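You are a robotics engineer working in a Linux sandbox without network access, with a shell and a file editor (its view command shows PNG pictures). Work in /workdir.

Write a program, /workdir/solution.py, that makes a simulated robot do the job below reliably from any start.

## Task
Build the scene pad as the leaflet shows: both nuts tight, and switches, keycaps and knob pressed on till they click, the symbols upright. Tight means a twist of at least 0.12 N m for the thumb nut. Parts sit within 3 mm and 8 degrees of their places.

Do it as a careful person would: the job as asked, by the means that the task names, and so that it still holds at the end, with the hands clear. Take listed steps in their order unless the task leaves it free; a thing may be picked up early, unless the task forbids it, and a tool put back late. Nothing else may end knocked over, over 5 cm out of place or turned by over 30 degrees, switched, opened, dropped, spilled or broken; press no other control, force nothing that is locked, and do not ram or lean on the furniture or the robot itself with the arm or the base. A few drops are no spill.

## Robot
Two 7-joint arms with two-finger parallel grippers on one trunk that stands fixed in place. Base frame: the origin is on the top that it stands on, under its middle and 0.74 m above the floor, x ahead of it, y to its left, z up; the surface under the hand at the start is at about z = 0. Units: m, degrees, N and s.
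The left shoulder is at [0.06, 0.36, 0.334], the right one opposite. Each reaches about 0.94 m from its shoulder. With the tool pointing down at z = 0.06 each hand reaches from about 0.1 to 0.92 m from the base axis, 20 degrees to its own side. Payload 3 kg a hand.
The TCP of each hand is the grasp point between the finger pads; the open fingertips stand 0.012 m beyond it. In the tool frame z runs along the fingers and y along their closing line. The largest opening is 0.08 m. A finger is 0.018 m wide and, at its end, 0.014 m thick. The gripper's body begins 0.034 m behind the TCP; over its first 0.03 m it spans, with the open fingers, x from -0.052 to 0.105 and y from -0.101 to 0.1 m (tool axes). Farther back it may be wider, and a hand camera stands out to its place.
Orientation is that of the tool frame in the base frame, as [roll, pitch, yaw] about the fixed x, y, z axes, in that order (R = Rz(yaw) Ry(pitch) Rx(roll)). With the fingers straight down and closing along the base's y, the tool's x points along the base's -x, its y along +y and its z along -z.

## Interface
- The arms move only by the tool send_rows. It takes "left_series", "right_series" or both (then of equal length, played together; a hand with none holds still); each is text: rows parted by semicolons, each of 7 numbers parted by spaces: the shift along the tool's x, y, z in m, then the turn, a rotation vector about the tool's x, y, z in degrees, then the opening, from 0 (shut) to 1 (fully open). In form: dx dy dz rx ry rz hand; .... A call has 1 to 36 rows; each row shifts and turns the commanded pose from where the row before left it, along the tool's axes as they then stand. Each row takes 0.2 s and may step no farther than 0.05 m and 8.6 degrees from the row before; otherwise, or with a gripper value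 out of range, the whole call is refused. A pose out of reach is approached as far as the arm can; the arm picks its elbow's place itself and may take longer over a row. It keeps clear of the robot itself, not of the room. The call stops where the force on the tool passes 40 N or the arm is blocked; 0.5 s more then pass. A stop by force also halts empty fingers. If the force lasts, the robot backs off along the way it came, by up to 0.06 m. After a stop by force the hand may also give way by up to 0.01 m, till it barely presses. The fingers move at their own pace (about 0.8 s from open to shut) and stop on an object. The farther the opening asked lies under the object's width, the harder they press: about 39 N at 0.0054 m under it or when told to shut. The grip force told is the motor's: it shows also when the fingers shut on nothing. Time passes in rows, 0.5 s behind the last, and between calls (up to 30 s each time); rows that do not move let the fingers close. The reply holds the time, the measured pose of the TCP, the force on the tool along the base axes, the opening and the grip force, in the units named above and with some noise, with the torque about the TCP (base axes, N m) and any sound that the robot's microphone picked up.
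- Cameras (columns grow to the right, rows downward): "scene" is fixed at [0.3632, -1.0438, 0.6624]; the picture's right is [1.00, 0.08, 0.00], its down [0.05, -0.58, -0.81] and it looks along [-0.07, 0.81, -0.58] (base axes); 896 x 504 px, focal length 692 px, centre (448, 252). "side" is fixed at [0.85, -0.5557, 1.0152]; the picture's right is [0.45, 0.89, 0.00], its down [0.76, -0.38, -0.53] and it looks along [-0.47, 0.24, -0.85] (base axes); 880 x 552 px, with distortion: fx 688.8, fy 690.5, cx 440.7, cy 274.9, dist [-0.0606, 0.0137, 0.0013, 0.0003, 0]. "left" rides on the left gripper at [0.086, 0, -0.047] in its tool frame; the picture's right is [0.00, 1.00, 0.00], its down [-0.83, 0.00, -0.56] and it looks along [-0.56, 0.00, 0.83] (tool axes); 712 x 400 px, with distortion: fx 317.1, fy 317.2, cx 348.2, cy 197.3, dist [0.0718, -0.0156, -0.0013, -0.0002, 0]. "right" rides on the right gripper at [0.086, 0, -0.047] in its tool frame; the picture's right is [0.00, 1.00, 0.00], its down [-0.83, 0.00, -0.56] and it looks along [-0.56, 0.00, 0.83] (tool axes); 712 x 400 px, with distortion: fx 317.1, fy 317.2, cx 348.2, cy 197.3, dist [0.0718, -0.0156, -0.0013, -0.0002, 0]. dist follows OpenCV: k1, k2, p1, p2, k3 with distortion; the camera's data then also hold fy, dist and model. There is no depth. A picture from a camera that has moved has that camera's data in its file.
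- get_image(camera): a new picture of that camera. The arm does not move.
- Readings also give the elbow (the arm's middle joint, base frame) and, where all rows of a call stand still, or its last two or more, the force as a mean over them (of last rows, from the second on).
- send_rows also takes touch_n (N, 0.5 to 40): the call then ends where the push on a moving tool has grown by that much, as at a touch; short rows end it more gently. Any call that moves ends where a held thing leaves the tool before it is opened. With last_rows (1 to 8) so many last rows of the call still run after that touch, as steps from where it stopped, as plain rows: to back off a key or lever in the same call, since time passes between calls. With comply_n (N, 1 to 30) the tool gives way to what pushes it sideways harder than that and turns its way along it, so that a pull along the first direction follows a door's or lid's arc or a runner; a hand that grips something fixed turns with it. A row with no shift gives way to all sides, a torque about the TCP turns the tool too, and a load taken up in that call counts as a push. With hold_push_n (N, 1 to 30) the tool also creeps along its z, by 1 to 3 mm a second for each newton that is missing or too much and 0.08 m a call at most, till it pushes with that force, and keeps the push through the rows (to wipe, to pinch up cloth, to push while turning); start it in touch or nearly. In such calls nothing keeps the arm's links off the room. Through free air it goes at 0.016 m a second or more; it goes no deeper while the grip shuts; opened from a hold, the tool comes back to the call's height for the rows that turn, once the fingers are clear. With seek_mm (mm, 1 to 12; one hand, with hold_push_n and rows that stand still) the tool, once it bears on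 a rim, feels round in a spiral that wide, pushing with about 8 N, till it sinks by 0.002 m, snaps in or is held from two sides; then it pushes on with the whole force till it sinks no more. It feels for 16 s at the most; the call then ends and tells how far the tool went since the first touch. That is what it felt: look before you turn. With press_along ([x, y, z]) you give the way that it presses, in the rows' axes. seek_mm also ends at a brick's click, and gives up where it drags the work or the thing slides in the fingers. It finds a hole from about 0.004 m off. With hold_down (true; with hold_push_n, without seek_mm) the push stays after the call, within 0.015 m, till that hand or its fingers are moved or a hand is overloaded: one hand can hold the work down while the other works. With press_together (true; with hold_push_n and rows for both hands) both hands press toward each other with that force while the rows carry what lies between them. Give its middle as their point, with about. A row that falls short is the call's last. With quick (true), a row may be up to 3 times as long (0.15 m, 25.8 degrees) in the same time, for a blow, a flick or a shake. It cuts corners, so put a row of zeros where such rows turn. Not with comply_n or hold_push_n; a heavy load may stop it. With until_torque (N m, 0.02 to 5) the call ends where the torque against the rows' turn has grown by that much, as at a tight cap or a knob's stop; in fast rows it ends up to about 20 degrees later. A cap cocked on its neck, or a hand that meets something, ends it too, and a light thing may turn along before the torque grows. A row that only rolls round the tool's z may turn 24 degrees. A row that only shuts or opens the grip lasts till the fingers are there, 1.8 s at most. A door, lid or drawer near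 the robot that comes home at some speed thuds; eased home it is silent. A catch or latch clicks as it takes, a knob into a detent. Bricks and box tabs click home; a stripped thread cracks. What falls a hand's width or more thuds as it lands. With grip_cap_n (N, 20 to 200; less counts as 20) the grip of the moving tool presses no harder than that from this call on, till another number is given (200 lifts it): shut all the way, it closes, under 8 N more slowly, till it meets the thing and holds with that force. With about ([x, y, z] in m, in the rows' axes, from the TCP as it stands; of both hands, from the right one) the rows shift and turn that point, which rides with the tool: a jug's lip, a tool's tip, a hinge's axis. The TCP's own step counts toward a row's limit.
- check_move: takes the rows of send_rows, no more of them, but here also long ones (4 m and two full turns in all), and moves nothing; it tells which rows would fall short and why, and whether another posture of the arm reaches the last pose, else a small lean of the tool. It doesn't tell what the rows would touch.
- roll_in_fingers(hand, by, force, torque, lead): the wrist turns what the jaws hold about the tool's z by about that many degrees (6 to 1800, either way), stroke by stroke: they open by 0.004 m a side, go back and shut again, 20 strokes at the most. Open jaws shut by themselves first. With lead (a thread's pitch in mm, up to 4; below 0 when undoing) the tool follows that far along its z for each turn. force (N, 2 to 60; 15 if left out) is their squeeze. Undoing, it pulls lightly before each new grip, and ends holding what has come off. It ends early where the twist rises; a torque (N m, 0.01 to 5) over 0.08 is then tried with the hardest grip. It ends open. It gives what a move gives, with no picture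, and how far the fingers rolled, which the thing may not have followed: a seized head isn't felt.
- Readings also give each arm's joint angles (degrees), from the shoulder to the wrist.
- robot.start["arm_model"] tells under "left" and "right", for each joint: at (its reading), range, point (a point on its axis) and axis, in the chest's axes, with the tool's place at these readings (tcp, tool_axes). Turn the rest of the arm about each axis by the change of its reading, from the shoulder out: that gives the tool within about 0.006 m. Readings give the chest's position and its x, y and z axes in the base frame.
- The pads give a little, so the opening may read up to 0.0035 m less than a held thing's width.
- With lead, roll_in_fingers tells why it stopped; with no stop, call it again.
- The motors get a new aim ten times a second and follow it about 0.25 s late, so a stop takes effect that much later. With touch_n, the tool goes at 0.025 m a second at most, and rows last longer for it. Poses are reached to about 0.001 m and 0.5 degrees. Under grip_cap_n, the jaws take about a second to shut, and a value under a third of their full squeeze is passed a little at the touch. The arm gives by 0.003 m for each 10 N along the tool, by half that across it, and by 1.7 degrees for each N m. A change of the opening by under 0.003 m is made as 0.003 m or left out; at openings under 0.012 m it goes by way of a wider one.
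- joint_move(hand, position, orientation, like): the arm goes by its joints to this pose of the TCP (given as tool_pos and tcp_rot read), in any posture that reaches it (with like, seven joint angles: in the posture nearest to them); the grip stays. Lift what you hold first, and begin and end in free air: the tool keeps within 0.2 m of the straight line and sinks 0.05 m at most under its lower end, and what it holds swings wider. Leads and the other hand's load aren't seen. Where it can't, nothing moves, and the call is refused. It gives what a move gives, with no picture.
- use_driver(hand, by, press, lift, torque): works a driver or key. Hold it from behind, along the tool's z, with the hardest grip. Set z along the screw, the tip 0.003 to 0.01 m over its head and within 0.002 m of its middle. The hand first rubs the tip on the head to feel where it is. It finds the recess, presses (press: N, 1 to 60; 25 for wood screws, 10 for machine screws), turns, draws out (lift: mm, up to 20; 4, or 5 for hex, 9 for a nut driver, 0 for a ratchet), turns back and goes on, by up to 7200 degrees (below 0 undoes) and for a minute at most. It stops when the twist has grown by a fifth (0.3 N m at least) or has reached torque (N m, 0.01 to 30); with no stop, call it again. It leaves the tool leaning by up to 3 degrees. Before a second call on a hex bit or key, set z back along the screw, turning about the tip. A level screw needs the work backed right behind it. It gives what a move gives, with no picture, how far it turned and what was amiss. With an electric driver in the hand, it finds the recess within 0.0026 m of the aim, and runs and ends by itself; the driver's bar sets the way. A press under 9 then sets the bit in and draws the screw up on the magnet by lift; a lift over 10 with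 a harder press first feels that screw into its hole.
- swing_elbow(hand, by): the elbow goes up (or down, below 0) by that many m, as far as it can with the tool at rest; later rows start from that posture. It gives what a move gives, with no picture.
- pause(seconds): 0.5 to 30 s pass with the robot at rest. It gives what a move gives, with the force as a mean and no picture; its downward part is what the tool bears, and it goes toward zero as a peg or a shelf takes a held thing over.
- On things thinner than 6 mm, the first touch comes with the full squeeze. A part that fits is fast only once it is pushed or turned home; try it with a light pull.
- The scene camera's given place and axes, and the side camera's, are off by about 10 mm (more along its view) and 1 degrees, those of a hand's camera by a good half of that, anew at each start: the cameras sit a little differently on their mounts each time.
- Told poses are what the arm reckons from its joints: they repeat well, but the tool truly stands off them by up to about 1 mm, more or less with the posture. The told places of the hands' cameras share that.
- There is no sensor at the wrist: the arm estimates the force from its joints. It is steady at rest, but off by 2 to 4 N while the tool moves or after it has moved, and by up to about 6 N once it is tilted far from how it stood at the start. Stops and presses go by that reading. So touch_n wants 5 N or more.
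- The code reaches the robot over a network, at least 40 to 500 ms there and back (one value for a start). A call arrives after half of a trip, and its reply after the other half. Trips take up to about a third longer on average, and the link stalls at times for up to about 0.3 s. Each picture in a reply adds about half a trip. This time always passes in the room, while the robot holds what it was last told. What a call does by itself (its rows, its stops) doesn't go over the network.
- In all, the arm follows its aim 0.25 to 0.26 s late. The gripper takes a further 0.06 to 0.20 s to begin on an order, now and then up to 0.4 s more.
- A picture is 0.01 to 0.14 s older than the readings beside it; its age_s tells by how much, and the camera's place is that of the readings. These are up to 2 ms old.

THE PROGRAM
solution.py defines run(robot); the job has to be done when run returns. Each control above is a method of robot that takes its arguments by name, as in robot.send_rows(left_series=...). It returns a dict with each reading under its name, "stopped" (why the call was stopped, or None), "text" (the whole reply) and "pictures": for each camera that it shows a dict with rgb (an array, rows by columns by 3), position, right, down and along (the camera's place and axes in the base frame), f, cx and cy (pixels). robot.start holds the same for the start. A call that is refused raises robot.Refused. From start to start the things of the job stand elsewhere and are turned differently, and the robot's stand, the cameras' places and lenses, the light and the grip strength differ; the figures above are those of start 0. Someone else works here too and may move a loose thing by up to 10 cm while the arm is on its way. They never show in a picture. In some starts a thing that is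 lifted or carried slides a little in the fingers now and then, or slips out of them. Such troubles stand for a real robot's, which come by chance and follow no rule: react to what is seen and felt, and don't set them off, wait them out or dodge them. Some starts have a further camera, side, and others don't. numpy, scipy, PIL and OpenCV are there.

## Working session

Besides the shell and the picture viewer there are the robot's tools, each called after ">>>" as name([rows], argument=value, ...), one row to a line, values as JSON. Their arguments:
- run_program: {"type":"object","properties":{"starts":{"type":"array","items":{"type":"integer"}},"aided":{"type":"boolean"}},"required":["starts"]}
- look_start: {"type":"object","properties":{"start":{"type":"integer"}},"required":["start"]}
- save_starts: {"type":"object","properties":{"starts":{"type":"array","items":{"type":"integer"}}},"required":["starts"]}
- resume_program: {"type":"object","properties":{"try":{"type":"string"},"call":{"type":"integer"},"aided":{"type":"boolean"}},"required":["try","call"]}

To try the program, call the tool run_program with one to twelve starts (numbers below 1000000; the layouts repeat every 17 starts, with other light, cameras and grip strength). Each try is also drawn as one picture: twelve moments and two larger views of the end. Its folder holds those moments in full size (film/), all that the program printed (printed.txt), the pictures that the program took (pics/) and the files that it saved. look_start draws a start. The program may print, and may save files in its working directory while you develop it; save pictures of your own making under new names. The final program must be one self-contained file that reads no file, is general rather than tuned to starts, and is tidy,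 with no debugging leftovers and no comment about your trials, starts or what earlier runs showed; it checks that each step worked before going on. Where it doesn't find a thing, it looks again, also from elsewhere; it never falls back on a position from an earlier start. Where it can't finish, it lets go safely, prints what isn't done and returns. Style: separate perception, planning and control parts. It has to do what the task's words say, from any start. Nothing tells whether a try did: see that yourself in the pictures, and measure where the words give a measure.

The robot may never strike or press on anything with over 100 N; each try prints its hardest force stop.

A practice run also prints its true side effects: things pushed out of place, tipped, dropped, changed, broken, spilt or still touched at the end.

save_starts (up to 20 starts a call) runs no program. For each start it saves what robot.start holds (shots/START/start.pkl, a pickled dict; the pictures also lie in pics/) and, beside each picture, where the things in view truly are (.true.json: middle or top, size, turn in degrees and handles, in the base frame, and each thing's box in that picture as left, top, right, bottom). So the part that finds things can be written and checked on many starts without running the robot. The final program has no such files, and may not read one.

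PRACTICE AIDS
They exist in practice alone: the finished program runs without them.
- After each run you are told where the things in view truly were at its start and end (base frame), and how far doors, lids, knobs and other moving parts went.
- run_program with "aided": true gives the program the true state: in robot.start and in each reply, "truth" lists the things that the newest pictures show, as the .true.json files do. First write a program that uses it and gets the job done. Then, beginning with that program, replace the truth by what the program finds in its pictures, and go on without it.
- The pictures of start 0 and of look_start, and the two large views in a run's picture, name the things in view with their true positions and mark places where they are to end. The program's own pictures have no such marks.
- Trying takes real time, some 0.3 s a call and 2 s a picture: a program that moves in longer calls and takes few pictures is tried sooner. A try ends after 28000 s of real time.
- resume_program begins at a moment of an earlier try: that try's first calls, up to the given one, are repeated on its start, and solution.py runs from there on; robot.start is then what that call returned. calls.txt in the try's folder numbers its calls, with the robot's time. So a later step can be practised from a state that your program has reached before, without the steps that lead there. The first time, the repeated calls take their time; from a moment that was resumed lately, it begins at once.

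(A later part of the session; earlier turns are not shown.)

```bash
cd /workdir; ls; ls src dev; wc -l src/*; cat src/a_head.py src/d_kin.py src/e_room.py
```

```text
build.py
dev
pics
runs
shots
solution.py
src
start0
tmp
dev:
base0.py
base4.pkl
cal1.py
cal2.py
cal3.py
cal4.pkl
cal4.py
cal9.pkl
cl.sh
core0.py
ed.py
geo.py
ins.py
kin0.py
lg.sh
lib.py
mont.py
q1.py
rooms.pkl
show.py
sl.sh
t_blob.py
t_cal.py
t_fit.py
t_held.py
t_keep.py
t_keep2.py
t_keep3.py
t_kin.py
t_knob0.py
t_knob1.py
t_knob2.py
t_knob3.py
t_leaf.py
t_plan.py
t_probe.py
t_reach.py
t_regress.py
t_room.py
t_spot.py
t_sw0.py
t_sw1.py
t_sw2.py
t_sw3.py
t_why.py
truth.py
v.py
vm.py
x1.py
x10.py
x2.py
x3.py
x4.py
x5.py
x6.py
x7.py
x8.py
x9.py
x_hand.py
x_log.py
y1.py
y2.py
y3.py
y4.py
y5.py
y6.py

src:
a_head.py
b_sight.py
c_shapes.py
c_spot.py
c_watch.py
d_kin.py
e_room.py
f_grasp.py
g_hand.py
h_job.py
  121 src/a_head.py
  238 src/b_sight.py
  171 src/c_shapes.py
  176 src/c_spot.py
  134 src/c_watch.py
  111 src/d_kin.py
  158 src/e_room.py
  194 src/f_grasp.py
  209 src/g_hand.py
  460 src/h_job.py
 1972 total
"""Builds the scene pad with two arms, guided by the hand cameras.

The file has five parts: the product and rigid motions, perception, planning, control, and the job.
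Lengths are in m and angles in degrees; poses are 4x4 matrices in the base frame unless named otherwise.
"""
import copy
import itertools
from collections import namedtuple
from contextlib import suppress
from functools import cached_property, partial, reduce

import cv2
import numpy as np
from numpy.linalg import inv, norm
from scipy.ndimage import gaussian_filter1d
from scipy.spatial import ConvexHull
from scipy.spatial.distance import cdist
from scipy.spatial.transform import Rotation

MM = 1e-3
SIDES = ("left", "right")

# ======================================================================================================
# The product. Pad frame: origin on the table under the base's middle, x to the right and y to the back
# as the leaflet's view from above shows it (the orange stripe is at the front).
# ======================================================================================================

DECK_Z = 14 * MM
BOARD_THICK = 1.6 * MM
PLATE_THICK = 5 * MM
PLATE_Z = DECK_Z + BOARD_THICK + PLATE_THICK
SHEET = (160 * MM, 58 * MM)                                 # length and width of both board and plate
STUDS = [(-70 * MM, 12 * MM), (70 * MM, 12 * MM)]
STUD_TOP = 34 * MM
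SHAFT = (38 * MM, 0.0)
SHAFT_TOP = 37 * MM
KEYS = {
    "record": (-42 * MM, 17.5 * MM), "play": (-18 * MM, 17.5 * MM), "pause": (6 * MM, 17.5 * MM),
    "stop": (-42 * MM, -17.5 * MM), "plus": (-18 * MM, -17.5 * MM), "minus": (6 * MM, -17.5 * MM),
}
SWITCH_Z = PLATE_Z - 5 * MM                                 # underside of a switch that is home
LEAFLET_WIDTH, LEAFLET_HEIGHT, LEAFLET_LEAN, LEAFLET_DEPTH = 0.42, 0.265, 0.134, 0.193


# ======================================================================================================
# Rigid motions
# ======================================================================================================

def frame(position=(0.0, 0.0, 0.0), rotation=np.eye(3)):
    pose = np.eye(4)
    pose[:3, :3], pose[:3, 3] = rotation, position
    return pose


def shift(x=0.0, y=0.0, z=0.0):
    return frame((x, y, z))


def turn(axis, degrees):
    """Rotation about "x", "y" or "z"; an array of angles gives an array of poses."""
    angle = np.radians(degrees)
    i, j = {"x": (1, 2), "y": (2, 0), "z": (0, 1)}[axis]
    pose = np.tile(np.eye(4), np.shape(angle) + (1, 1))
    pose[..., i, i] = pose[..., j, j] = np.cos(angle)
    pose[..., j, i], pose[..., i, j] = np.sin(angle), -np.sin(angle)
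    return pose


def level(x, y, z=0.0, yaw=0.0):
    return shift(x, y, z) @ turn("z", yaw)


def twist(step):
    """The pose of a shift and a rotation vector, as six numbers."""
    return frame(step[:3], cv2.Rodrigues(np.radians(np.asarray(step[3:6], float)))[0])


def untwist(pose):
    return np.r_[pose[:3, 3], Rotation.from_matrix(pose[:3, :3]).as_rotvec(degrees=True)]


def blend(a, b, share):
    return a @ twist(share * untwist(inv(a) @ b))


def apply(pose, points):
    return np.asarray(points) @ pose[:3, :3].T + pose[:3, 3]


def place_of(pose):
    return pose[:3, 3]


def yaw_of(pose):
    return np.degrees(np.arctan2(pose[1, 0], pose[0, 0]))


def tilt_of(pose):
    return np.degrees(np.arccos(min(1.0, abs(pose[2, 2]))))


def apart(a, b):
    """Level distance between two poses."""
    return norm(a[:2, 3] - b[:2, 3])


def raised(pose, height):
    return shift(z=height) @ pose


def wrap(degrees, period=360):
    return (degrees + period / 2) % period - period / 2


def unit(vectors):
    return vectors / (norm(vectors, axis=-1, keepdims=True) + 1e-12)


DOWN = turn("y", 180)                                       # fingers down, the camera looking along +x
FINGERTIP = 12.4 * MM                                       # how far the fingers reach beyond the TCP
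FULL_OPENING = 0.08


# ======================================================================================================
# Planning: the arms' kinematics and the room around them
# ======================================================================================================

def beads(start, end, radius, count):
    return [(*point, radius) for point in np.linspace(start, end, count)]


SHOULDER = np.array([0.06, -0.36, 0.334])                   # of the right arm; the left is its mirror image
UPPER_ARM, FOREARM = np.array([0.0825, 0, 0.316]), np.array([-0.0825, 0, 0.384])
WRIST_OFFSET, WRIST_TO_TCP = 0.088, 0.207
MIRROR = np.diag([1.0, -1, 1, 1])

# Balls (x, y, z, radius) that fill each link, in the frame of the joint that moves it.
LINK_BALLS = [np.array(balls) for balls in (
    beads((0, 0, -0.19), (0, 0, -0.13), 0.056, 3) + beads((0, -0.02, -0.09), (0, -0.07, 0), 0.057, 3),
    beads((0, 0, 0), (0, 0.07, 0), 0.057, 3) + beads((0, 0.03, 0.07), (0, 0, 0.18), 0.057, 3),
    beads((0, 0, 0.22), (0.0825, 0.055, 0.316), 0.056, 4),
    beads((0, 0, 0), (0, -0.055, 0), 0.055, 2) + beads((-0.04, -0.03, 0.05), (-0.0825, 0, 0.11), 0.056, 2),
    beads((0, 0, -0.24), (0, 0.015, -0.19), 0.055, 2) + beads((0, 0.055, -0.15), (0, 0.09, -0.06), 0.032, 4)
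    + [(0, 0.08, 0, 0.05), (0, 0.045, 0, 0.05)],
    [(0, 0, 0, 0.048), (-0.044, 0, -0.005, 0.045)] + beads((-0.088, 0, -0.035), (-0.088, 0, 0.03), 0.046, 3),
)]
HAND_BALLS = np.array(
    beads((0, -0.08, -0.055), (0, 0.08, -0.055), 0.025, 7) + beads((0, -0.075, -0.08), (0, 0.075, -0.08), 0.028, 6)
    + beads((0, -0.075, -0.125), (0, 0.075, -0.125), 0.022, 2) + beads((0, 0, -0.115), (0, 0, -0.15), 0.045, 2)
    + beads((-0.046, -0.012, -0.051), (-0.046, 0.012, -0.051), 0.008, 2) + [(-0.034, 0, -0.066, 0.019)]
    + beads((0.094, -0.009, -0.062), (0.094, 0.009, -0.062), 0.012, 2) + [(0.06, 0, -0.08, 0.012), (0.09, 0, -0.072, 0.015)]
    + beads((0, -0.025, -0.022), (0, 0.025, -0.022), 0.014, 3) + beads((0, -0.018, 0), (0, 0.018, 0), 0.012, 3))
FINGER_BALLS = 6                                            # the last of the hand's
FOOT_BALLS = np.array(
    beads((0, 0, 0.02), (0, 0, 0.1), 0.066, 3) + beads((-0.05, 0, 0.05), (-0.09, 0, 0.045), 0.07, 2)
    + beads((0, -0.075, 0), (-0.135, -0.05, 0), 0.02, 6) + beads((0, 0.075, 0), (-0.135, 0.05, 0), 0.02, 6)
) + [*SHOULDER[:2], 0, 0]
MAST_BALLS = np.array(
    beads((0, 0, 0.005), (0, 0, 0.04), 0.052, 2) + beads((0.04, 0, 0.085), (-0.11, 0, 0.085), 0.032, 6)
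    + beads((-0.005, 0, 0.11), (-0.17, 0, 0.85), 0.027, 22) + [(-0.17, 0, 0.85, 0.15)])
NO_LOAD = np.zeros((0, 4))
PERCH = np.array([47.0, -20, 0, 70, 0, 152, 0])             # high over the shoulder; the camera overlooks the table
FIRST_BALL = np.cumsum([0] + [len(balls) for balls in LINK_BALLS + [HAND_BALLS]])


class Chain:
    """Forward and closed-form inverse kinematics of one arm, for many postures at once."""

    def __init__(self, side, ranges):
        self.mirror = MIRROR if side == "left" else np.eye(4)
        self.low, self.high = np.array(ranges, float).T
        self.foot = FOOT_BALLS * np.diag(self.mirror)

    def _links(self, q):
        steps = (frame(SHOULDER) @ turn("z", q[..., 0]), turn("y", q[..., 1]), turn("z", q[..., 2]),
                 frame(UPPER_ARM) @ turn("y", q[..., 3]), frame(FOREARM) @ turn("z", q[..., 4]),
                 turn("y", q[..., 5]), shift(-WRIST_OFFSET, 0, WRIST_TO_TCP) @ turn("z", q[..., 6]))
        return list(itertools.accumulate(steps, np.matmul))

    def tool(self, q):
        return self.mirror @ self._links(np.asarray(q, float))[-1] @ self.mirror

    def balls(self, q, load=NO_LOAD):
        """The balls of the links, the hand and its load, in that order: postures x balls x 4."""
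        links = self._links(np.atleast_2d(q))
        sets = LINK_BALLS + [np.r_[HAND_BALLS, load * np.diag(self.mirror)]]
        middles = np.concatenate([balls[:, :3] @ link[:, :3, :3].transpose(0, 2, 1) + link[:, None, :3, 3]
                                  for link, balls in zip(links, sets)], 1)
        radii = np.broadcast_to(np.concatenate(sets)[:, 3:], middles.shape[:2] + (1,))
        return np.concatenate([middles, radii], 2) * np.diag(self.mirror)

    def slack(self, q):
        """Degrees to the nearest end of any joint's range."""
        return np.minimum(q - self.low, self.high - q).min(-1)

    def postures(self, pose, step=4.0):
        """All postures that reach the pose, sampled along the last joint."""
        q7 = np.tile(np.arange(self.low[6], self.high[6], step), 4)
        wrist_way, shoulder_way = np.repeat([[1, 1, -1, -1], [1, -1, 1, -1]], len(q7) // 4, axis=1)
        wrist = self.mirror @ pose @ self.mirror @ turn("z", -q7) @ shift(WRIST_OFFSET, 0, -WRIST_TO_TCP)
        back = np.einsum("nji,nj->ni", wrist[:, :3, :3], SHOULDER - wrist[:, :3, 3])
        upper, fore = norm(UPPER_ARM), norm(FOREARM)
        with np.errstate(invalid="ignore"):
            bend = np.arccos(((back ** 2).sum(1) - upper ** 2 - fore ** 2) / (2 * upper * fore))
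            q4 = np.degrees(bend + np.arccos(UPPER_ARM @ FOREARM / (upper * fore)))
            wanted = -FOREARM - turn("y", -q4)[:, :3, :3] @ UPPER_ARM
            swing = np.arccos(wanted[:, 2] / np.hypot(back[:, 0], back[:, 2]))
        q6 = np.degrees(wrist_way * swing - np.arctan2(back[:, 0], back[:, 2]))
        seen = np.einsum("nij,nj->ni", turn("y", q6)[:, :3, :3], back)
        q5 = np.degrees(np.arctan2(0, wanted[:, 0]) - np.arctan2(seen[:, 1], seen[:, 0]))
        r = wrist @ turn("y", -q6) @ turn("z", -q5) @ turn("y", -q4)
        q1 = np.degrees(np.arctan2(shoulder_way * r[:, 1, 2], shoulder_way * r[:, 0, 2]))
        q2 = np.degrees(shoulder_way * np.arccos(np.clip(r[:, 2, 2], -1, 1)))
        q3 = np.degrees(np.arctan2(shoulder_way * r[:, 2, 1], -shoulder_way * r[:, 2, 0]))
        q = np.c_[wrap(q1), q2, wrap(q3), q4, wrap(q5), wrap(q6 - 90) + 90, q7]
        return q[self.slack(q) > 0]

    def follow(self, q, pose):
        """The posture that small joint steps reach from q when the tool is led to the pose."""
        q = np.array(q, float)
        for _ in range(25):
            tools = self.tool(q + np.r_[np.zeros((1, 7)), 0.01 * np.eye(7)])
            misses = inv(tools) @ pose
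            misses = np.c_[misses[:, :3, 3] / 0.004, Rotation.from_matrix(misses[:, :3, :3]).as_rotvec(degrees=True)]
            if norm(misses[0]) < 0.02:
                return q
            slope = (misses[0] - misses[1:]).T / 0.01
            for _ in range(2):
                step = slope.T @ np.linalg.solve(slope @ slope.T + 1e-3 * np.eye(6), misses[0])
                slope = slope * np.where(step > 0, q < self.high - 3, q > self.low + 3)
            q = np.clip(q + step * min(1.0, 8 / (np.abs(step).max() + 1e-9)), self.low + 2, self.high - 2)
        return None


def ball_gaps(balls, others):
    """Smallest gap for each posture between its balls and the others, which stand still or move with it."""
    if others.ndim == 2:
        distances = cdist(balls[..., :3].reshape(-1, 3), others[:, :3]).reshape(*balls.shape[:2], -1)
    else:
        distances = norm(balls[:, :, None, :3] - others[:, None, :, :3], axis=-1)
    return (distances - balls[:, :, None, 3] - others[..., None, :, 3]).min((1, 2))


TRAVEL_FLOOR = 0.055
BERTH = 0.035                                               # the robot keeps its hands that far from itself
ELBOW_ROOM = 0.17                                           # what any arm needs round its shoulder to turn
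JOINT_WEIGHTS = np.array([1, 1.5, 1, 1, 0.7, 0.7, 0.2])


class Room:
    """Where the arms may go.

    At first they stay high and over the ground that the robot covered at the start. Once the leaflet is found,
    they keep off it and in front of its back, where a wall may be.
    """

    def __init__(self, arms):
        self.arms, self.leaflet, self.clutter = arms, None, None
        self.at_start = np.r_[self.robot_balls(), [[*SHOULDER * (1, way, 1), ELBOW_ROOM] for way in (1, -1)]]
        self.fence = self._fence(turn("z", np.arange(0, 360, 10.0))[:, :3, 0], 0.02)

    def _fence(self, normals, slack):
        return np.c_[normals, (self.at_start[:, :3] @ normals.T + self.at_start[:, 3:]).max(0) + slack]

    def robot_balls(self, without=None):
        """The mast and the arms. Once the room is furnished, the arm that doesn't work waits on its perch."""
        resting = without is not None and self.leaflet is not None
        return np.concatenate([MAST_BALLS] + [np.r_[arm.chain.foot, arm.chain.balls(PERCH if resting else arm.q)[0]]
                                              for arm in self.arms if arm is not without])

    def in_the_way(self, arm, q):
        """The balls of the robot that can hide the table from this arm's camera."""
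        return np.r_[self.robot_balls(without=arm), arm.chain.foot, arm.chain.balls(q)[0, :FIRST_BALL[6]]]

    def furnish(self, leaflet, backward):
        corners = leaflet_corners(leaflet)
        self.leaflet = ConvexHull(corners).equations
        self.fence = self._fence(backward[None], 0.0)
        self.fence[0, 3] = max(self.fence[0, 3], (corners @ backward).max() - 0.02)

    def clearance(self, arm, q, load=NO_LOAD, at_work=False):
        """For each posture, the smallest gap that is left beyond the margins; below zero it isn't safe.

        The arm travels high over the clutter and well away from the robot; at work it may come close to both.
        """
        balls = arm.chain.balls(q, load)
        middles, radii, heights = balls[..., :3], balls[..., 3], balls[..., 2] - balls[..., 3]
        _, shoulder, _, elbow, forearm, wrist, hand, held = FIRST_BALL
        other, berth = self.robot_balls(without=arm), BERTH + (0.0 if at_work else 0.006)
        gaps = [((self.fence[:, 3] - middles @ self.fence[:, :3].T).min(2) - radii).min(1),
                ball_gaps(balls[:, shoulder:], other[:len(MAST_BALLS)]) - (0.0 if at_work else 0.012),
                ball_gaps(balls[:, shoulder:], other[len(MAST_BALLS):]) - berth,
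                ball_gaps(balls[:, forearm:], arm.chain.foot) - berth,
                ball_gaps(balls[:, forearm + 2:], balls[:, :shoulder]) - berth,
                ball_gaps(balls[:, wrist:], balls[:, shoulder:elbow - 2]) - berth * 0.7,
                ball_gaps(balls[:, hand:], balls[:, elbow:wrist - 2]),
                heights[:, shoulder:hand].min(1) - TRAVEL_FLOOR]
        if self.leaflet is not None:
            gaps.append(((middles @ self.leaflet[:, :3].T + self.leaflet[:, 3]).max(2) - radii).min(1) - 0.015)
        if not at_work:
            gaps.append(heights[:, forearm:].min(1) - (LEAFLET_HEIGHT + 0.03 if self.leaflet is None else TRAVEL_FLOOR))
        elif self.clutter is not None:
            body = slice(hand, held - FINGER_BALLS)
            gaps += [heights[:, body].min(1) - 0.002, ball_gaps(balls[:, body], self.clutter) - 0.002]
        return np.min(gaps, 0)

    def awkwardness(self, arm, q, load=NO_LOAD, at_work=False):
        """A cost for each posture: infinite if it isn't safe, low with the elbow up, a straight wrist and room."""
        q = np.atleast_2d(q)
        clearance, slack = self.clearance(arm, q, load, at_work), arm.chain.slack(q)
        cost = (0.3 * np.abs(q[:, 2]) + 0.4 * np.maximum(0, np.abs(q[:, 4]) - 45) + np.maximum(0, q[:, 3] - 160)
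                + 3 * np.maximum(0, 8 - slack) + 2000 * np.maximum(0, 0.012 - clearance))
        return np.where((clearance > 0) & (slack > 1.5), cost, np.inf)

    def posture(self, arm, hover, work=None, load=NO_LOAD):
        """The best posture to travel to at the hovering pose, from which the tool can go on to work; and its cost."""
        above, below = arm.chain.postures(hover), arm.chain.postures(hover if work is None else work)
        if not len(above) or not len(below):
            return None, np.inf
        costs = self.awkwardness(arm, above, load)
        if work is not None:
            leaps = cdist(above, below, "chebyshev")
            onward = self.awkwardness(arm, below, load, True) + np.where(leaps < 60, np.maximum(0, leaps - 25), np.inf)
            costs = np.maximum(costs, onward.min(1))
        costs += 0.04 * np.abs(above - arm.q).sum(1)
        return (above[costs.argmin()], costs.min()) if np.isfinite(costs.min()) else (None, np.inf)

    def has_room(self, tool):
        """Whether any hand could work at this pose, whatever its arm's posture."""
        body = np.c_[apply(tool, HAND_BALLS[:, :3]), HAND_BALLS[:, 3]][None, :-FINGER_BALLS]
        return min(ball_gaps(body, MAST_BALLS)[0], *(ball_gaps(body, arm.chain.foot)[0] - BERTH for arm in self.arms),
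                   ball_gaps(body, self.clutter)[0]) > 0

    def straight_way(self, arm, goal, load):
        """Tool poses that lead gently along a straight line to the goal posture; None if the arm can't follow it."""
        tools = arm.chain.tool(np.linspace(arm.q, goal, 30))
        start, end = tools[[0, -1]]
        yaw = np.diff(np.unwrap([yaw_of(tool) for tool in tools], period=360)).sum()
        lean = [frame(rotation=pose[:3, :3]) for pose in (start, turn("z", -yaw) @ end)]
        count = int(max(norm(place_of(end) - place_of(start)) / 0.024, (abs(yaw) + norm(untwist(inv(lean[0]) @ lean[1]))) / 8))
        poses = [frame(place_of(start) + share * (place_of(end) - place_of(start))) @ turn("z", share * yaw) @ blend(*lean, share)
                 for share in np.linspace(0, 1, count + 2)]
        postures = [arm.q]
        for pose in poses[1:]:
            postures.append(arm.chain.follow(postures[-1], pose))
            if postures[-1] is None:
                return None
        self.clutter = None
        if (self.clearance(arm, np.array(postures[1:]), load, True) > 0).all() and np.abs(postures[-1] - goal).max() < 70:
            return poses

    def routes(self, arm, goal, load, dice):
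        """Yields lists of postures that lead to the goal along free, straight joint paths, shortest first."""
        start = arm.q
        needed = min(0.0, self.clearance(arm, start, load)[0] - 2 * MM)

        def free(a, b):
            postures = np.linspace(a, b, int(np.abs(b - a).max() / 2.5) + 2)
            least = np.minimum(0, needed + np.abs(postures - start).max(1) * 0.5 * MM)
            return all((self.clearance(arm, postures[::stride], load) >= least[::stride]).all()
                       for stride in (6, 1))

        def length(*way):
            return sum(norm((b - a) * JOINT_WEIGHTS) for a, b in zip(way, way[1:]))

        if free(start, goal):
            yield [goal]
        vias = start + dice.uniform(0, 1, (500, 1)) * (goal - start)
        vias += dice.normal(size=vias.shape) * dice.uniform(5, 40, (500, 1))
        vias = vias[(arm.chain.slack(vias) > 4) & (self.clearance(arm, vias, load) > 5 * MM)]
        from_start, to_goal = [], []
        for via in sorted(vias, key=lambda via: length(start, via, goal))[:150]:
            ends = free(start, via), free(via, goal)
            if all(ends):
                yield [via, goal]
            elif any(ends):
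                (from_start if ends[0] else to_goal).append(via)
        for a, b in sorted(itertools.product(from_start, to_goal), key=lambda pair: length(start, *pair, goal))[:300]:
            if free(a, b):
                yield [a, b, goal]


def legs(chain, start, end):
    """Splits a straight joint path till the tool keeps near the straight line, and not far under it, on each leg."""
    places = chain.tool(np.linspace(start, end, 9))[:, :3, 3]
    astray = norm(places - np.linspace(places[0], places[-1], 9), axis=1).max()
    if astray < 0.14 and places[:, 2].min() > places[[0, -1], 2].min() - 0.035:
        return [end]
    middle = (start + end) / 2
    return legs(chain, start, middle) + legs(chain, middle, end)
```

```bash
cd /workdir; cat src/f_grasp.py src/g_hand.py
```

```text
# ------------------------------------------------------------------------------------------------------
# Where to look from, and how to take and set down a part
# ------------------------------------------------------------------------------------------------------

MOUNT = frame((0.086, 0, -0.047), Rotation.from_euler("xyz", (-34.2, 0, 90), degrees=True).as_matrix())
TIPS_TO_TOOL = DOWN @ shift(z=-FINGERTIP)
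EASY = 90                                                   # a plan that costs less needs no alternative
HOVER = 0.085                                               # height of the TCP over a place of work


def finger_corners(gap):
    """Corners of the two fingers in the tool frame."""
    profile = ((0, FINGERTIP), (0.0145, FINGERTIP), (0.028, -0.03), (0, -0.035))
    return [np.array([(x, way * (gap / 2 + y), z) for x in (-0.0095, 0.0095) for y, z in profile]) for way in (1, -1)]


def looking(point, yaw, lean, distance):
    """The tool pose from which the camera sees the point in its middle, leaning from the vertical toward the yaw."""
    camera = level(*point, yaw) @ DOWN @ turn("y", 34.2 - lean) @ frame(rotation=MOUNT[:3, :3]) @ shift(z=-distance)
    return camera @ inv(MOUNT)


def hovering(kind, tool):
    """The pose, back along the fingers, at which the hand travels to and from a place of work."""
    height = HOVER + 0.01 * (kind is BOARD or kind is PLATE) + 0.08 * max(0.0, -tool[2, 0])
    return tool @ shift(z=(height - tool[2, 3]) / min(tool[2, 2], -0.5))


def tips_of(tool):
    return apply(tool, (0, 0, FINGERTIP))


def lowest_tip(tool):
    return apply(tool, [(x, 0, FINGERTIP) for x in (-0.009, 0.009)])[:, 2].min()


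def opening_for(kind, grip=np.eye(4)):
    """The opening that leaves room round the part, which may lie nearer to one finger."""
    return min(FULL_OPENING, kind.width + 0.012 + (0 if kind.name in SHEET_COLOURS else 2 * abs(inv(grip)[1, 3])))


def load_of(kind, held):
    """Balls for a part that has this pose in the tool frame; small parts vanish between the fingers."""
    if kind.name not in SHEET_COLOURS:
        return NO_LOAD
    places = [(x, y, 0) for x in np.linspace(-0.07, 0.07, 8) for y in (-0.019, 0.019)]
    return np.c_[apply(held, places), np.full(len(places), 0.014)]


def fingers_clear(tool, opening, clutter):
    """Whether the open fingers can come straight down to this pose."""
    tips = tool @ shift(z=FINGERTIP)
    x, y, z = apply(inv(level(*place_of(tips), yaw_of(tips))), clutter[:, :3]).T
    lean = 0.016 * abs(tool[2, 0])
    gaps = np.hypot(np.maximum(np.abs(x) - 0.009 - lean, 0), np.maximum(np.abs(y) - opening / 2 - 0.016, 0))
    return bool(((gaps > clutter[:, 3]) | (z + clutter[:, 3] < -0.3 * MM) | (z - clutter[:, 3] > 0.03)).all())


def leaning_grips(kind, tilts, short, sweep):
    """Grips with the hand leaning back, the fingers that far short of the part's middle, and the part that far
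    to one side, from where the closing finger sweeps it in."""
    if kind.name in SHEET_COLOURS:
        return [raised(grip, 0.009 * abs(np.sin(np.radians(tilt)))) @ turn("y", tilt) @ TIPS_TO_TOOL
                for grip in kind.grips for tilt in tilts if not short and not sweep]
    skews = (0, 15) if kind.turns == 12 else (0, -12, 12) if short else (0, -22, 22)
    yaws = range(0, 360, 3) if sweep else [yaw_of(grip) + skew for grip in kind.grips for skew in skews]
    tools = [turn("z", yaw) @ shift(np.sign(tilt) * short, side) @ turn("y", tilt) @ TIPS_TO_TOOL
             for yaw in yaws for tilt in tilts for side in {-sweep, sweep}]
    return [raised(tool, 0.7 * MM - lowest_tip(tool)) for tool in tools]


# The leaning grips, the surest first: the tilts, how far short the fingers stay and how far they sweep.
LAST_RESORTS = [((0,), 0, 0), ((-12, 15), 0, 0), ((-19, 28), 0, 0), ((-6, -12), 5 * MM, 0), ((-25, 40), 0, 0),
                ((-6, -19, -25), 4 * MM, 0), ((-25,), 0, 26 * MM), ((-6, -12, -19), 8 * MM, 0),
                ((-25,), 4 * MM, 26 * MM), ((-25,), 7 * MM, 26 * MM)]

# How to move a part: the arm, the tool's pose on the part, and the part's pose at its goal.
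Plan = namedtuple("Plan", "cost arm grip goal")


class Planner:
    def __init__(self, room, bench):
        self.room, self.bench = room, bench

    def outlook(self, arms, point, distance, yaws=range(0, 360, 45), leans=(18, 34.2, 48)):
        """The arm and posture that see the point most easily, or None. Earlier arms are preferred."""
        self.room.clutter = self.bench.clutter()
        options = []
        for rank, arm in enumerate(arms):
            for yaw, lean in itertools.product(yaws, leans):
                tool = looking(point, yaw, lean, distance)
                q, cost = self.room.posture(arm, tool)
                if q is not None and self._sees(arm, q, point):
                    options.append((cost + 25 * rank + 0.4 * abs(lean - 30), arm, q))
            if options and min(option[0] for option in options) < 30:
                break
        return min(options, key=lambda option: option[0])[1:] if options else None

    def _sees(self, arm, q, point):
        line = np.linspace(place_of(arm.chain.tool(q) @ MOUNT), point, 20)
        on_leaflet = ((line @ self.room.leaflet[:, :3].T + self.room.leaflet[:, 3]).max(1) < 0.01).any()
        return not on_leaflet and ball_gaps(np.c_[line, np.zeros(20)][None], self.room.in_the_way(arm, q))[0] > 0.012

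    def calibration_postures(self, arm):
        """Over the base: one posture with the hand rolled all round, and two off to the sides."""
        self.room.clutter = None

        def over(x, height):
            options = [self.room.posture(arm, self.bench.pad @ level(x, 0, height, yaw) @ DOWN) for yaw in range(0, 360, 45)]
            return min(options, key=lambda option: option[1])[0]

        middle = over(0, 0.13)
        rolled = [] if middle is None else [np.r_[middle[:6], roll] for roll in (85, 0, -85, -170)]
        postures = rolled + [q for q in (over(-0.06, 0.19), over(0.06, 0.19)) if q is not None]
        return [q for q in postures if self.room.clearance(arm, q)[0] > 0]

    def easiest(self, arm, tools):
        return min(tools, key=lambda tool: self._reach(arm, None, tool))

    def _reach(self, arm, kind, tool, load=NO_LOAD):
        return self.room.posture(arm, hovering(kind, tool), tool, load)[1]

    def _takes(self, arms, kind, part, grips):
        """Plans, as yet without a goal, for each way to take the part."""
        self.room.clutter = self.bench.clutter(but=part)
        obstacles = np.concatenate([self.room.clutter, MAST_BALLS] + [arm.chain.foot for arm in arms])
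        grips = [grip for grip in grips if self.room.has_room(part @ grip)
                 and fingers_clear(part @ grip, opening_for(kind, grip), obstacles)]
        plans = []
        for (rank, arm), grip in itertools.product(enumerate(arms), grips[::1 + len(grips) // 40]):
            skew = 0 if kind.turns == 12 else min(25, abs(wrap(yaw_of(grip), 90)))
            plans.append(Plan(self._reach(arm, kind, part @ grip) + 12 * rank + skew, arm, grip, None))
        return sorted((plan for plan in plans if np.isfinite(plan.cost)), key=lambda plan: plan.cost)

    def _deliveries(self, kind, takes, goals, fits, weight=1):
        known, plans = {}, []
        for take, goal in itertools.product(takes, goals):
            tool = goal @ take.grip
            key = (take.arm.side, *np.round(tool[:3].ravel(), 3))
            if key not in known:
                known[key] = self._reach(take.arm, kind, tool, load_of(kind, inv(take.grip))) if fits(tool) else np.inf
            plans.append(take._replace(cost=take.cost + weight * known[key], goal=goal))
        return sorted((plan for plan in plans if np.isfinite(plan.cost)), key=lambda plan: plan.cost)

    def to_seat(self, arms, part, seat):
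        """Plans that take the part straight to its seat, with the goal in the pad's frame."""
        kind, pad = seat.kind, self.bench.pad
        takes = self._takes(arms, kind, part, [grip @ TIPS_TO_TOOL for grip in kind.grips])
        self.room.clutter = None
        goals = [pad @ seat.pose @ turn("z", 360 * k / kind.turns) for k in range(kind.turns)]
        between_rows = kind.name not in ("board", "plate", "nut")
        plans = self._deliveries(kind, takes, goals, lambda tool: not between_rows or abs(tool[:3, 1] @ pad[:3, 1]) > 0.99, 2)
        return [plan._replace(goal=inv(pad) @ plan.goal) for plan in plans]

    def at_seat(self, arms, seat):
        """The easiest way to take hold of a part that stands in its seat."""
        self.room.clutter = None
        grips = [seat.kind.grips[0] @ turn("z", yaw) @ TIPS_TO_TOOL for yaw in (0, 180)]
        plans = [Plan(self._reach(arm, seat.kind, self.bench.pad @ seat.pose @ grip) + 12 * rank, arm, grip, seat.pose)
                 for (rank, arm), grip in itertools.product(enumerate(arms), grips)]
        return min(plans, key=lambda plan: plan.cost)

    def free_spots(self, kind, but=None):
        """Places of bare table near the pad that both arms reach easily, the best first."""
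        spots = apply(self.bench.pad, ground((0, 0), 0.24, 0.02).reshape(-1, 3) * [1, 0.75, 1])
        spots = spots[(spots @ self.room.leaflet[:, :3].T + self.room.leaflet[:, 3]).max(1) > 0.06]
        clutter = self.bench.clutter(but)
        room = (cdist(spots[:, :2], clutter[:, :2]) - clutter[:, 3]).min(1) - norm(kind.size[:2]) / 2
        reaches = cdist(spots[:, :2], [SHOULDER[:2], SHOULDER[:2] * (1, -1)])
        strain = np.abs(reaches - np.clip(reaches, 0.36, 0.66)).sum(1) + np.maximum(0, 0.25 - norm(spots, axis=1))
        merit = 4 * np.minimum(room, 0.035) - strain - 0.15 * norm(spots - place_of(self.bench.pad), axis=1)
        return spots[np.argsort(-merit)[:min(6, (room > 0.01).sum())]] * [1, 1, 0]

    def aside(self, kind, takes, part=None):
        """Plans that bring a part, taken in one of these ways, to a free spot."""
        self.room.clutter = self.bench.clutter(but=part)
        for spot in self.free_spots(kind, part) if takes else []:
            goals = [level(*spot, yaw_of(self.bench.pad) + yaw) for yaw in range(0, 360, 90)]
            plans = self._deliveries(kind, takes, goals, lambda tool: fingers_clear(tool, opening_for(kind), self.room.clutter))
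            if plans:
                return plans
        return []

    def out_of_corner(self, arms, kind, part):
        """Plans that move a part which is hard to get at to a free spot, with the hand leaning if need be."""
        plans = []
        for rank, resort in enumerate(LAST_RESORTS):
            takes = self._takes(arms, kind, part, leaning_grips(kind, *resort))
            plans += [plan._replace(cost=plan.cost + 4 * rank) for plan in self.aside(kind, takes[:4], part)]
            if any(plan.cost < EASY + 4 * rank for plan in plans):
                break
        return sorted(plans, key=lambda plan: plan.cost)


# ======================================================================================================
# Control
# ======================================================================================================

class Setback(Exception):
    """Something didn't work this time; the job looks again and goes on from what it sees."""


class NoWay(Setback):
    """An arm can't get to where it is wanted."""


class Dropped(Setback):
    """A part slipped out of the fingers."""

    def __init__(self, kind, place):
        super().__init__(f"the {kind.name} slipped out of the fingers")
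        self.kind, self.place = kind, place


class Link:
    """The calls to the robot, its newest readings and the clicks that it has heard."""

    def __init__(self, robot):
        self.robot, self.readings, self.clicks = robot, robot.start, 0

    def call(self, name, **arguments):
        reply = getattr(self.robot, name)(**arguments)
        if "time_s" in reply:
            self.readings = reply
        self.clicks += any(sound in str(reply.get("heard", "")) for sound in ("snap", "click"))
        return reply


STILL = np.zeros(6)
STIFFNESS = np.array([6500, 6500, 3300])                    # N a metre, of the arm with the tool pointing down


def steps_between(start, end, stride):
    gap = untwist(inv(start) @ end)
    count = max(1, int(np.ceil(max(norm(gap[:3]) / stride, norm(gap[3:]) / 8) - 1e-6)))
    poses = [blend(start, end, k / count) for k in range(count + 1)]
    return [untwist(inv(a) @ b) for a, b in zip(poses, poses[1:])]


class Arm:
    """One arm with its gripper and camera. Its poses are those that follow from the camera's told place."""

    def __init__(self, link, side):
        self.link, self.side = link, side
        self.chain = Chain(side, link.readings["arm_model"][side]["range"])
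        self.camera_fix = np.eye(4)
        self.reading_fix = np.eye(4)
        self.aim, self.opening = self.pose, FULL_OPENING
        self.kind = self.held = None                        # what the fingers hold, and its pose in the tool frame
        self.held_gap, self.held_well = 0.0, True
        self.idle_force = np.zeros(3)
        self.table_z = 0.0                                  # as the fingertips last felt it

    def read(self, name):
        return np.array(self.link.readings[f"{self.side}_{name}"], float)

    @property
    def q(self):
        return self.read("joint angles")

    @property
    def gap(self):
        return float(self.read("finger_gap"))

    @property
    def pose(self):
        turned = Rotation.from_euler("xyz", self.read("tcp_rot"), degrees=True)
        return self.reading_fix @ frame(self.read("tool_pos"), turned.as_matrix())

    @property
    def load(self):
        return NO_LOAD if self.kind is None else load_of(self.kind, self.held)

    def look(self):
        view = View(self.link.call("get_image", camera=self.side)["pictures"][self.side], self.camera_fix)
        view.tool = view.told @ inv(MOUNT)
        self.reading_fix = view.tool @ inv(self.pose) @ self.reading_fix
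        for finger in finger_corners(self.gap):
            view.hide(apply(view.tool, finger))
        return view

    def play(self, steps, **options):
        """Runs the steps as rows. Tells whether they ran to their end; if not, the aim is where the tool got."""
        for first in range(0, len(steps), 36):
            batch = steps[first:first + 36]
            rows = "; ".join(" ".join(f"{value:.6f}" for value in (*step, self.opening / FULL_OPENING)) for step in batch)
            reply = self.link.call("send_rows", **{f"{self.side}_series": rows}, **options)
            ran = not reply["stopped"] and "out of reach" not in reply["text"]
            self.aim = reduce(np.matmul, map(twist, batch), self.aim) if ran else self.pose
            self.check_hold()
            if not ran:
                return False
        return True

    def check_hold(self):
        """Notices when the fingers close further on what they hold, and raises if they shut on nothing."""
        if self.kind and self.gap < self.held_gap - 1.5 * MM:
            self.link.call("pause", seconds=0.6)
            self.held_gap = self.gap
            if self.gap < 1.5 * MM:
                kind, self.kind = self.kind, None
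                raise Dropped(kind, place_of(self.pose))

    def move(self, target, stride=0.04):
        if not self.play(steps_between(self.aim, target, stride) + [STILL]):
            if norm(place_of(self.pose) - place_of(target)) > 6 * MM:
                raise Setback(f"the {self.side} hand was stopped on its way")

    def rise(self, height, stride=0.04):
        self.move(raised(self.aim, height), stride)

    def steer(self, target, tolerance=0.25 * MM, lever=0.03):
        """Comes down on the target again and again, till the joints' friction leaves the fingertips on it."""
        for attempt in range(6):
            miss = untwist(inv(self.pose) @ target)
            astray = norm((tips_of(target) - tips_of(self.pose))[:2]) + lever * np.radians(abs(miss[5]))
            if astray < tolerance * (1 + 0.15 * attempt) and abs(miss[2]) < 1.5 * MM and norm(miss[3:5]) < 0.9:
                return
            aim = self.aim @ twist(miss * (0.7 if attempt else 1.0))
            above = raised(aim, 4 * MM)
            if not self.play(steps_between(self.aim, above, 0.02) + [STILL] + steps_between(above, aim, 2 * MM) + [STILL]):
                raise Setback(f"the {self.side} hand was stopped while lining up")

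    def touch(self, height):
        """Sinks slowly till the TCP is at that height or something bears it, and tells whether something does.

        The force is only an estimate, so a touch counts when the next try gets no farther.
        """
        start, self.idle_force = self.aim, self.read("force")
        for _ in range(8):
            before = self.pose[2, 3]
            ran = self.play(steps_between(self.aim, raised(self.aim, min(0.0, height - before)), 1.2 * MM) + [STILL], touch_n=5)
            if ran and self.pose[2, 3] < height + 1.5 * MM:
                return False
            borne = raised(start, self.pose[2, 3] - start[2, 3])
            if ran:
                self.move(borne)
            self.aim = borne
            if before - self.pose[2, 3] < 0.5 * MM:
                break
        return True

    def press(self, force, depth):
        """After a touch, pushes down till it clicks or the force or the depth is reached, and lets up again.

        The hand gives way to the side as it goes, since the arm's spring would otherwise push aslant.
        """
        start, top, clicks = self.aim, self.pose[2, 3], self.link.clicks
        for _ in range(30):
            excess = self.read("force") - self.idle_force - (0, 0, force)
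            if excess[2] > -1.5 or top - self.pose[2, 3] > depth or self.link.clicks > clicks:
                break
            step = np.clip(excess / STIFFNESS, np.array([-0.7, -0.7, -1.3]) * MM, np.array([0.7, 0.7, -0.5]) * MM)
            if not self.play(steps_between(self.aim, frame(step) @ self.aim, 2 * MM) + [STILL] * 2):
                break
        self.move(raised(start, self.pose[2, 3] - start[2, 3]), 4 * MM)

    def grip(self, opening):
        self.opening = opening
        self.play([STILL], grip_cap_n=40)

    def screw(self, degrees, pitch, torque):
        """Turns what is between the fingers, stroke by stroke. Tells why it stopped early, if it did."""
        reply = self.link.call("roll_in_fingers", hand=self.side, by=degrees, lead=pitch / MM, torque=torque, force=40)
        self.aim, self.opening = self.pose, self.gap
        return reply["stopped"] or ""

    def swing(self, q):
        """Goes by the joints to a posture, in shorter legs if need be; tells whether the robot took the orders."""
        target, start = self.chain.tool(q), self.q
        angles = Rotation.from_matrix(target[:3, :3]).as_euler("xyz", degrees=True)
        try:
            reply = self.link.call("joint_move", hand=self.side, position=place_of(target).tolist(),
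                                   orientation=angles.tolist(), like=np.asarray(q, float).tolist())
        except self.link.robot.Refused:
            return np.abs(q - start).max() > 40 and self.swing((start + q) / 2) and self.swing(q)
        if reply["stopped"]:
            self.aim = self.pose
            self.check_hold()
            raise Setback(f"the {self.side} arm was stopped on its way")
        self.aim = self.reading_fix @ target
        self.check_hold()
        return True

    def travel(self, room, goal, dice):
        """Goes to a posture along a free route; a part is carried low and gently where that can be done."""
        way = room.straight_way(self, goal, self.load) if self.kind else None
        if way and self.play([untwist(inv(a) @ b) for a, b in zip(way, way[1:])] + [STILL]):
            if np.abs(goal - self.q).max() < 25 or self.swing(goal):
                return
        for _ in range(3):
            start = self.q
            if np.abs(goal - start).max() < 1:
                return
            for route in itertools.islice(room.routes(self, goal, self.load, dice), 8):
                way = [start] + route
                if all(self.swing(q) for a, b in zip(way, way[1:]) for q in legs(self.chain, a, b)):
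                    return
                if np.abs(self.q - start).max() > 1:
                    break
        raise NoWay(f"the {self.side} arm found no way")
```

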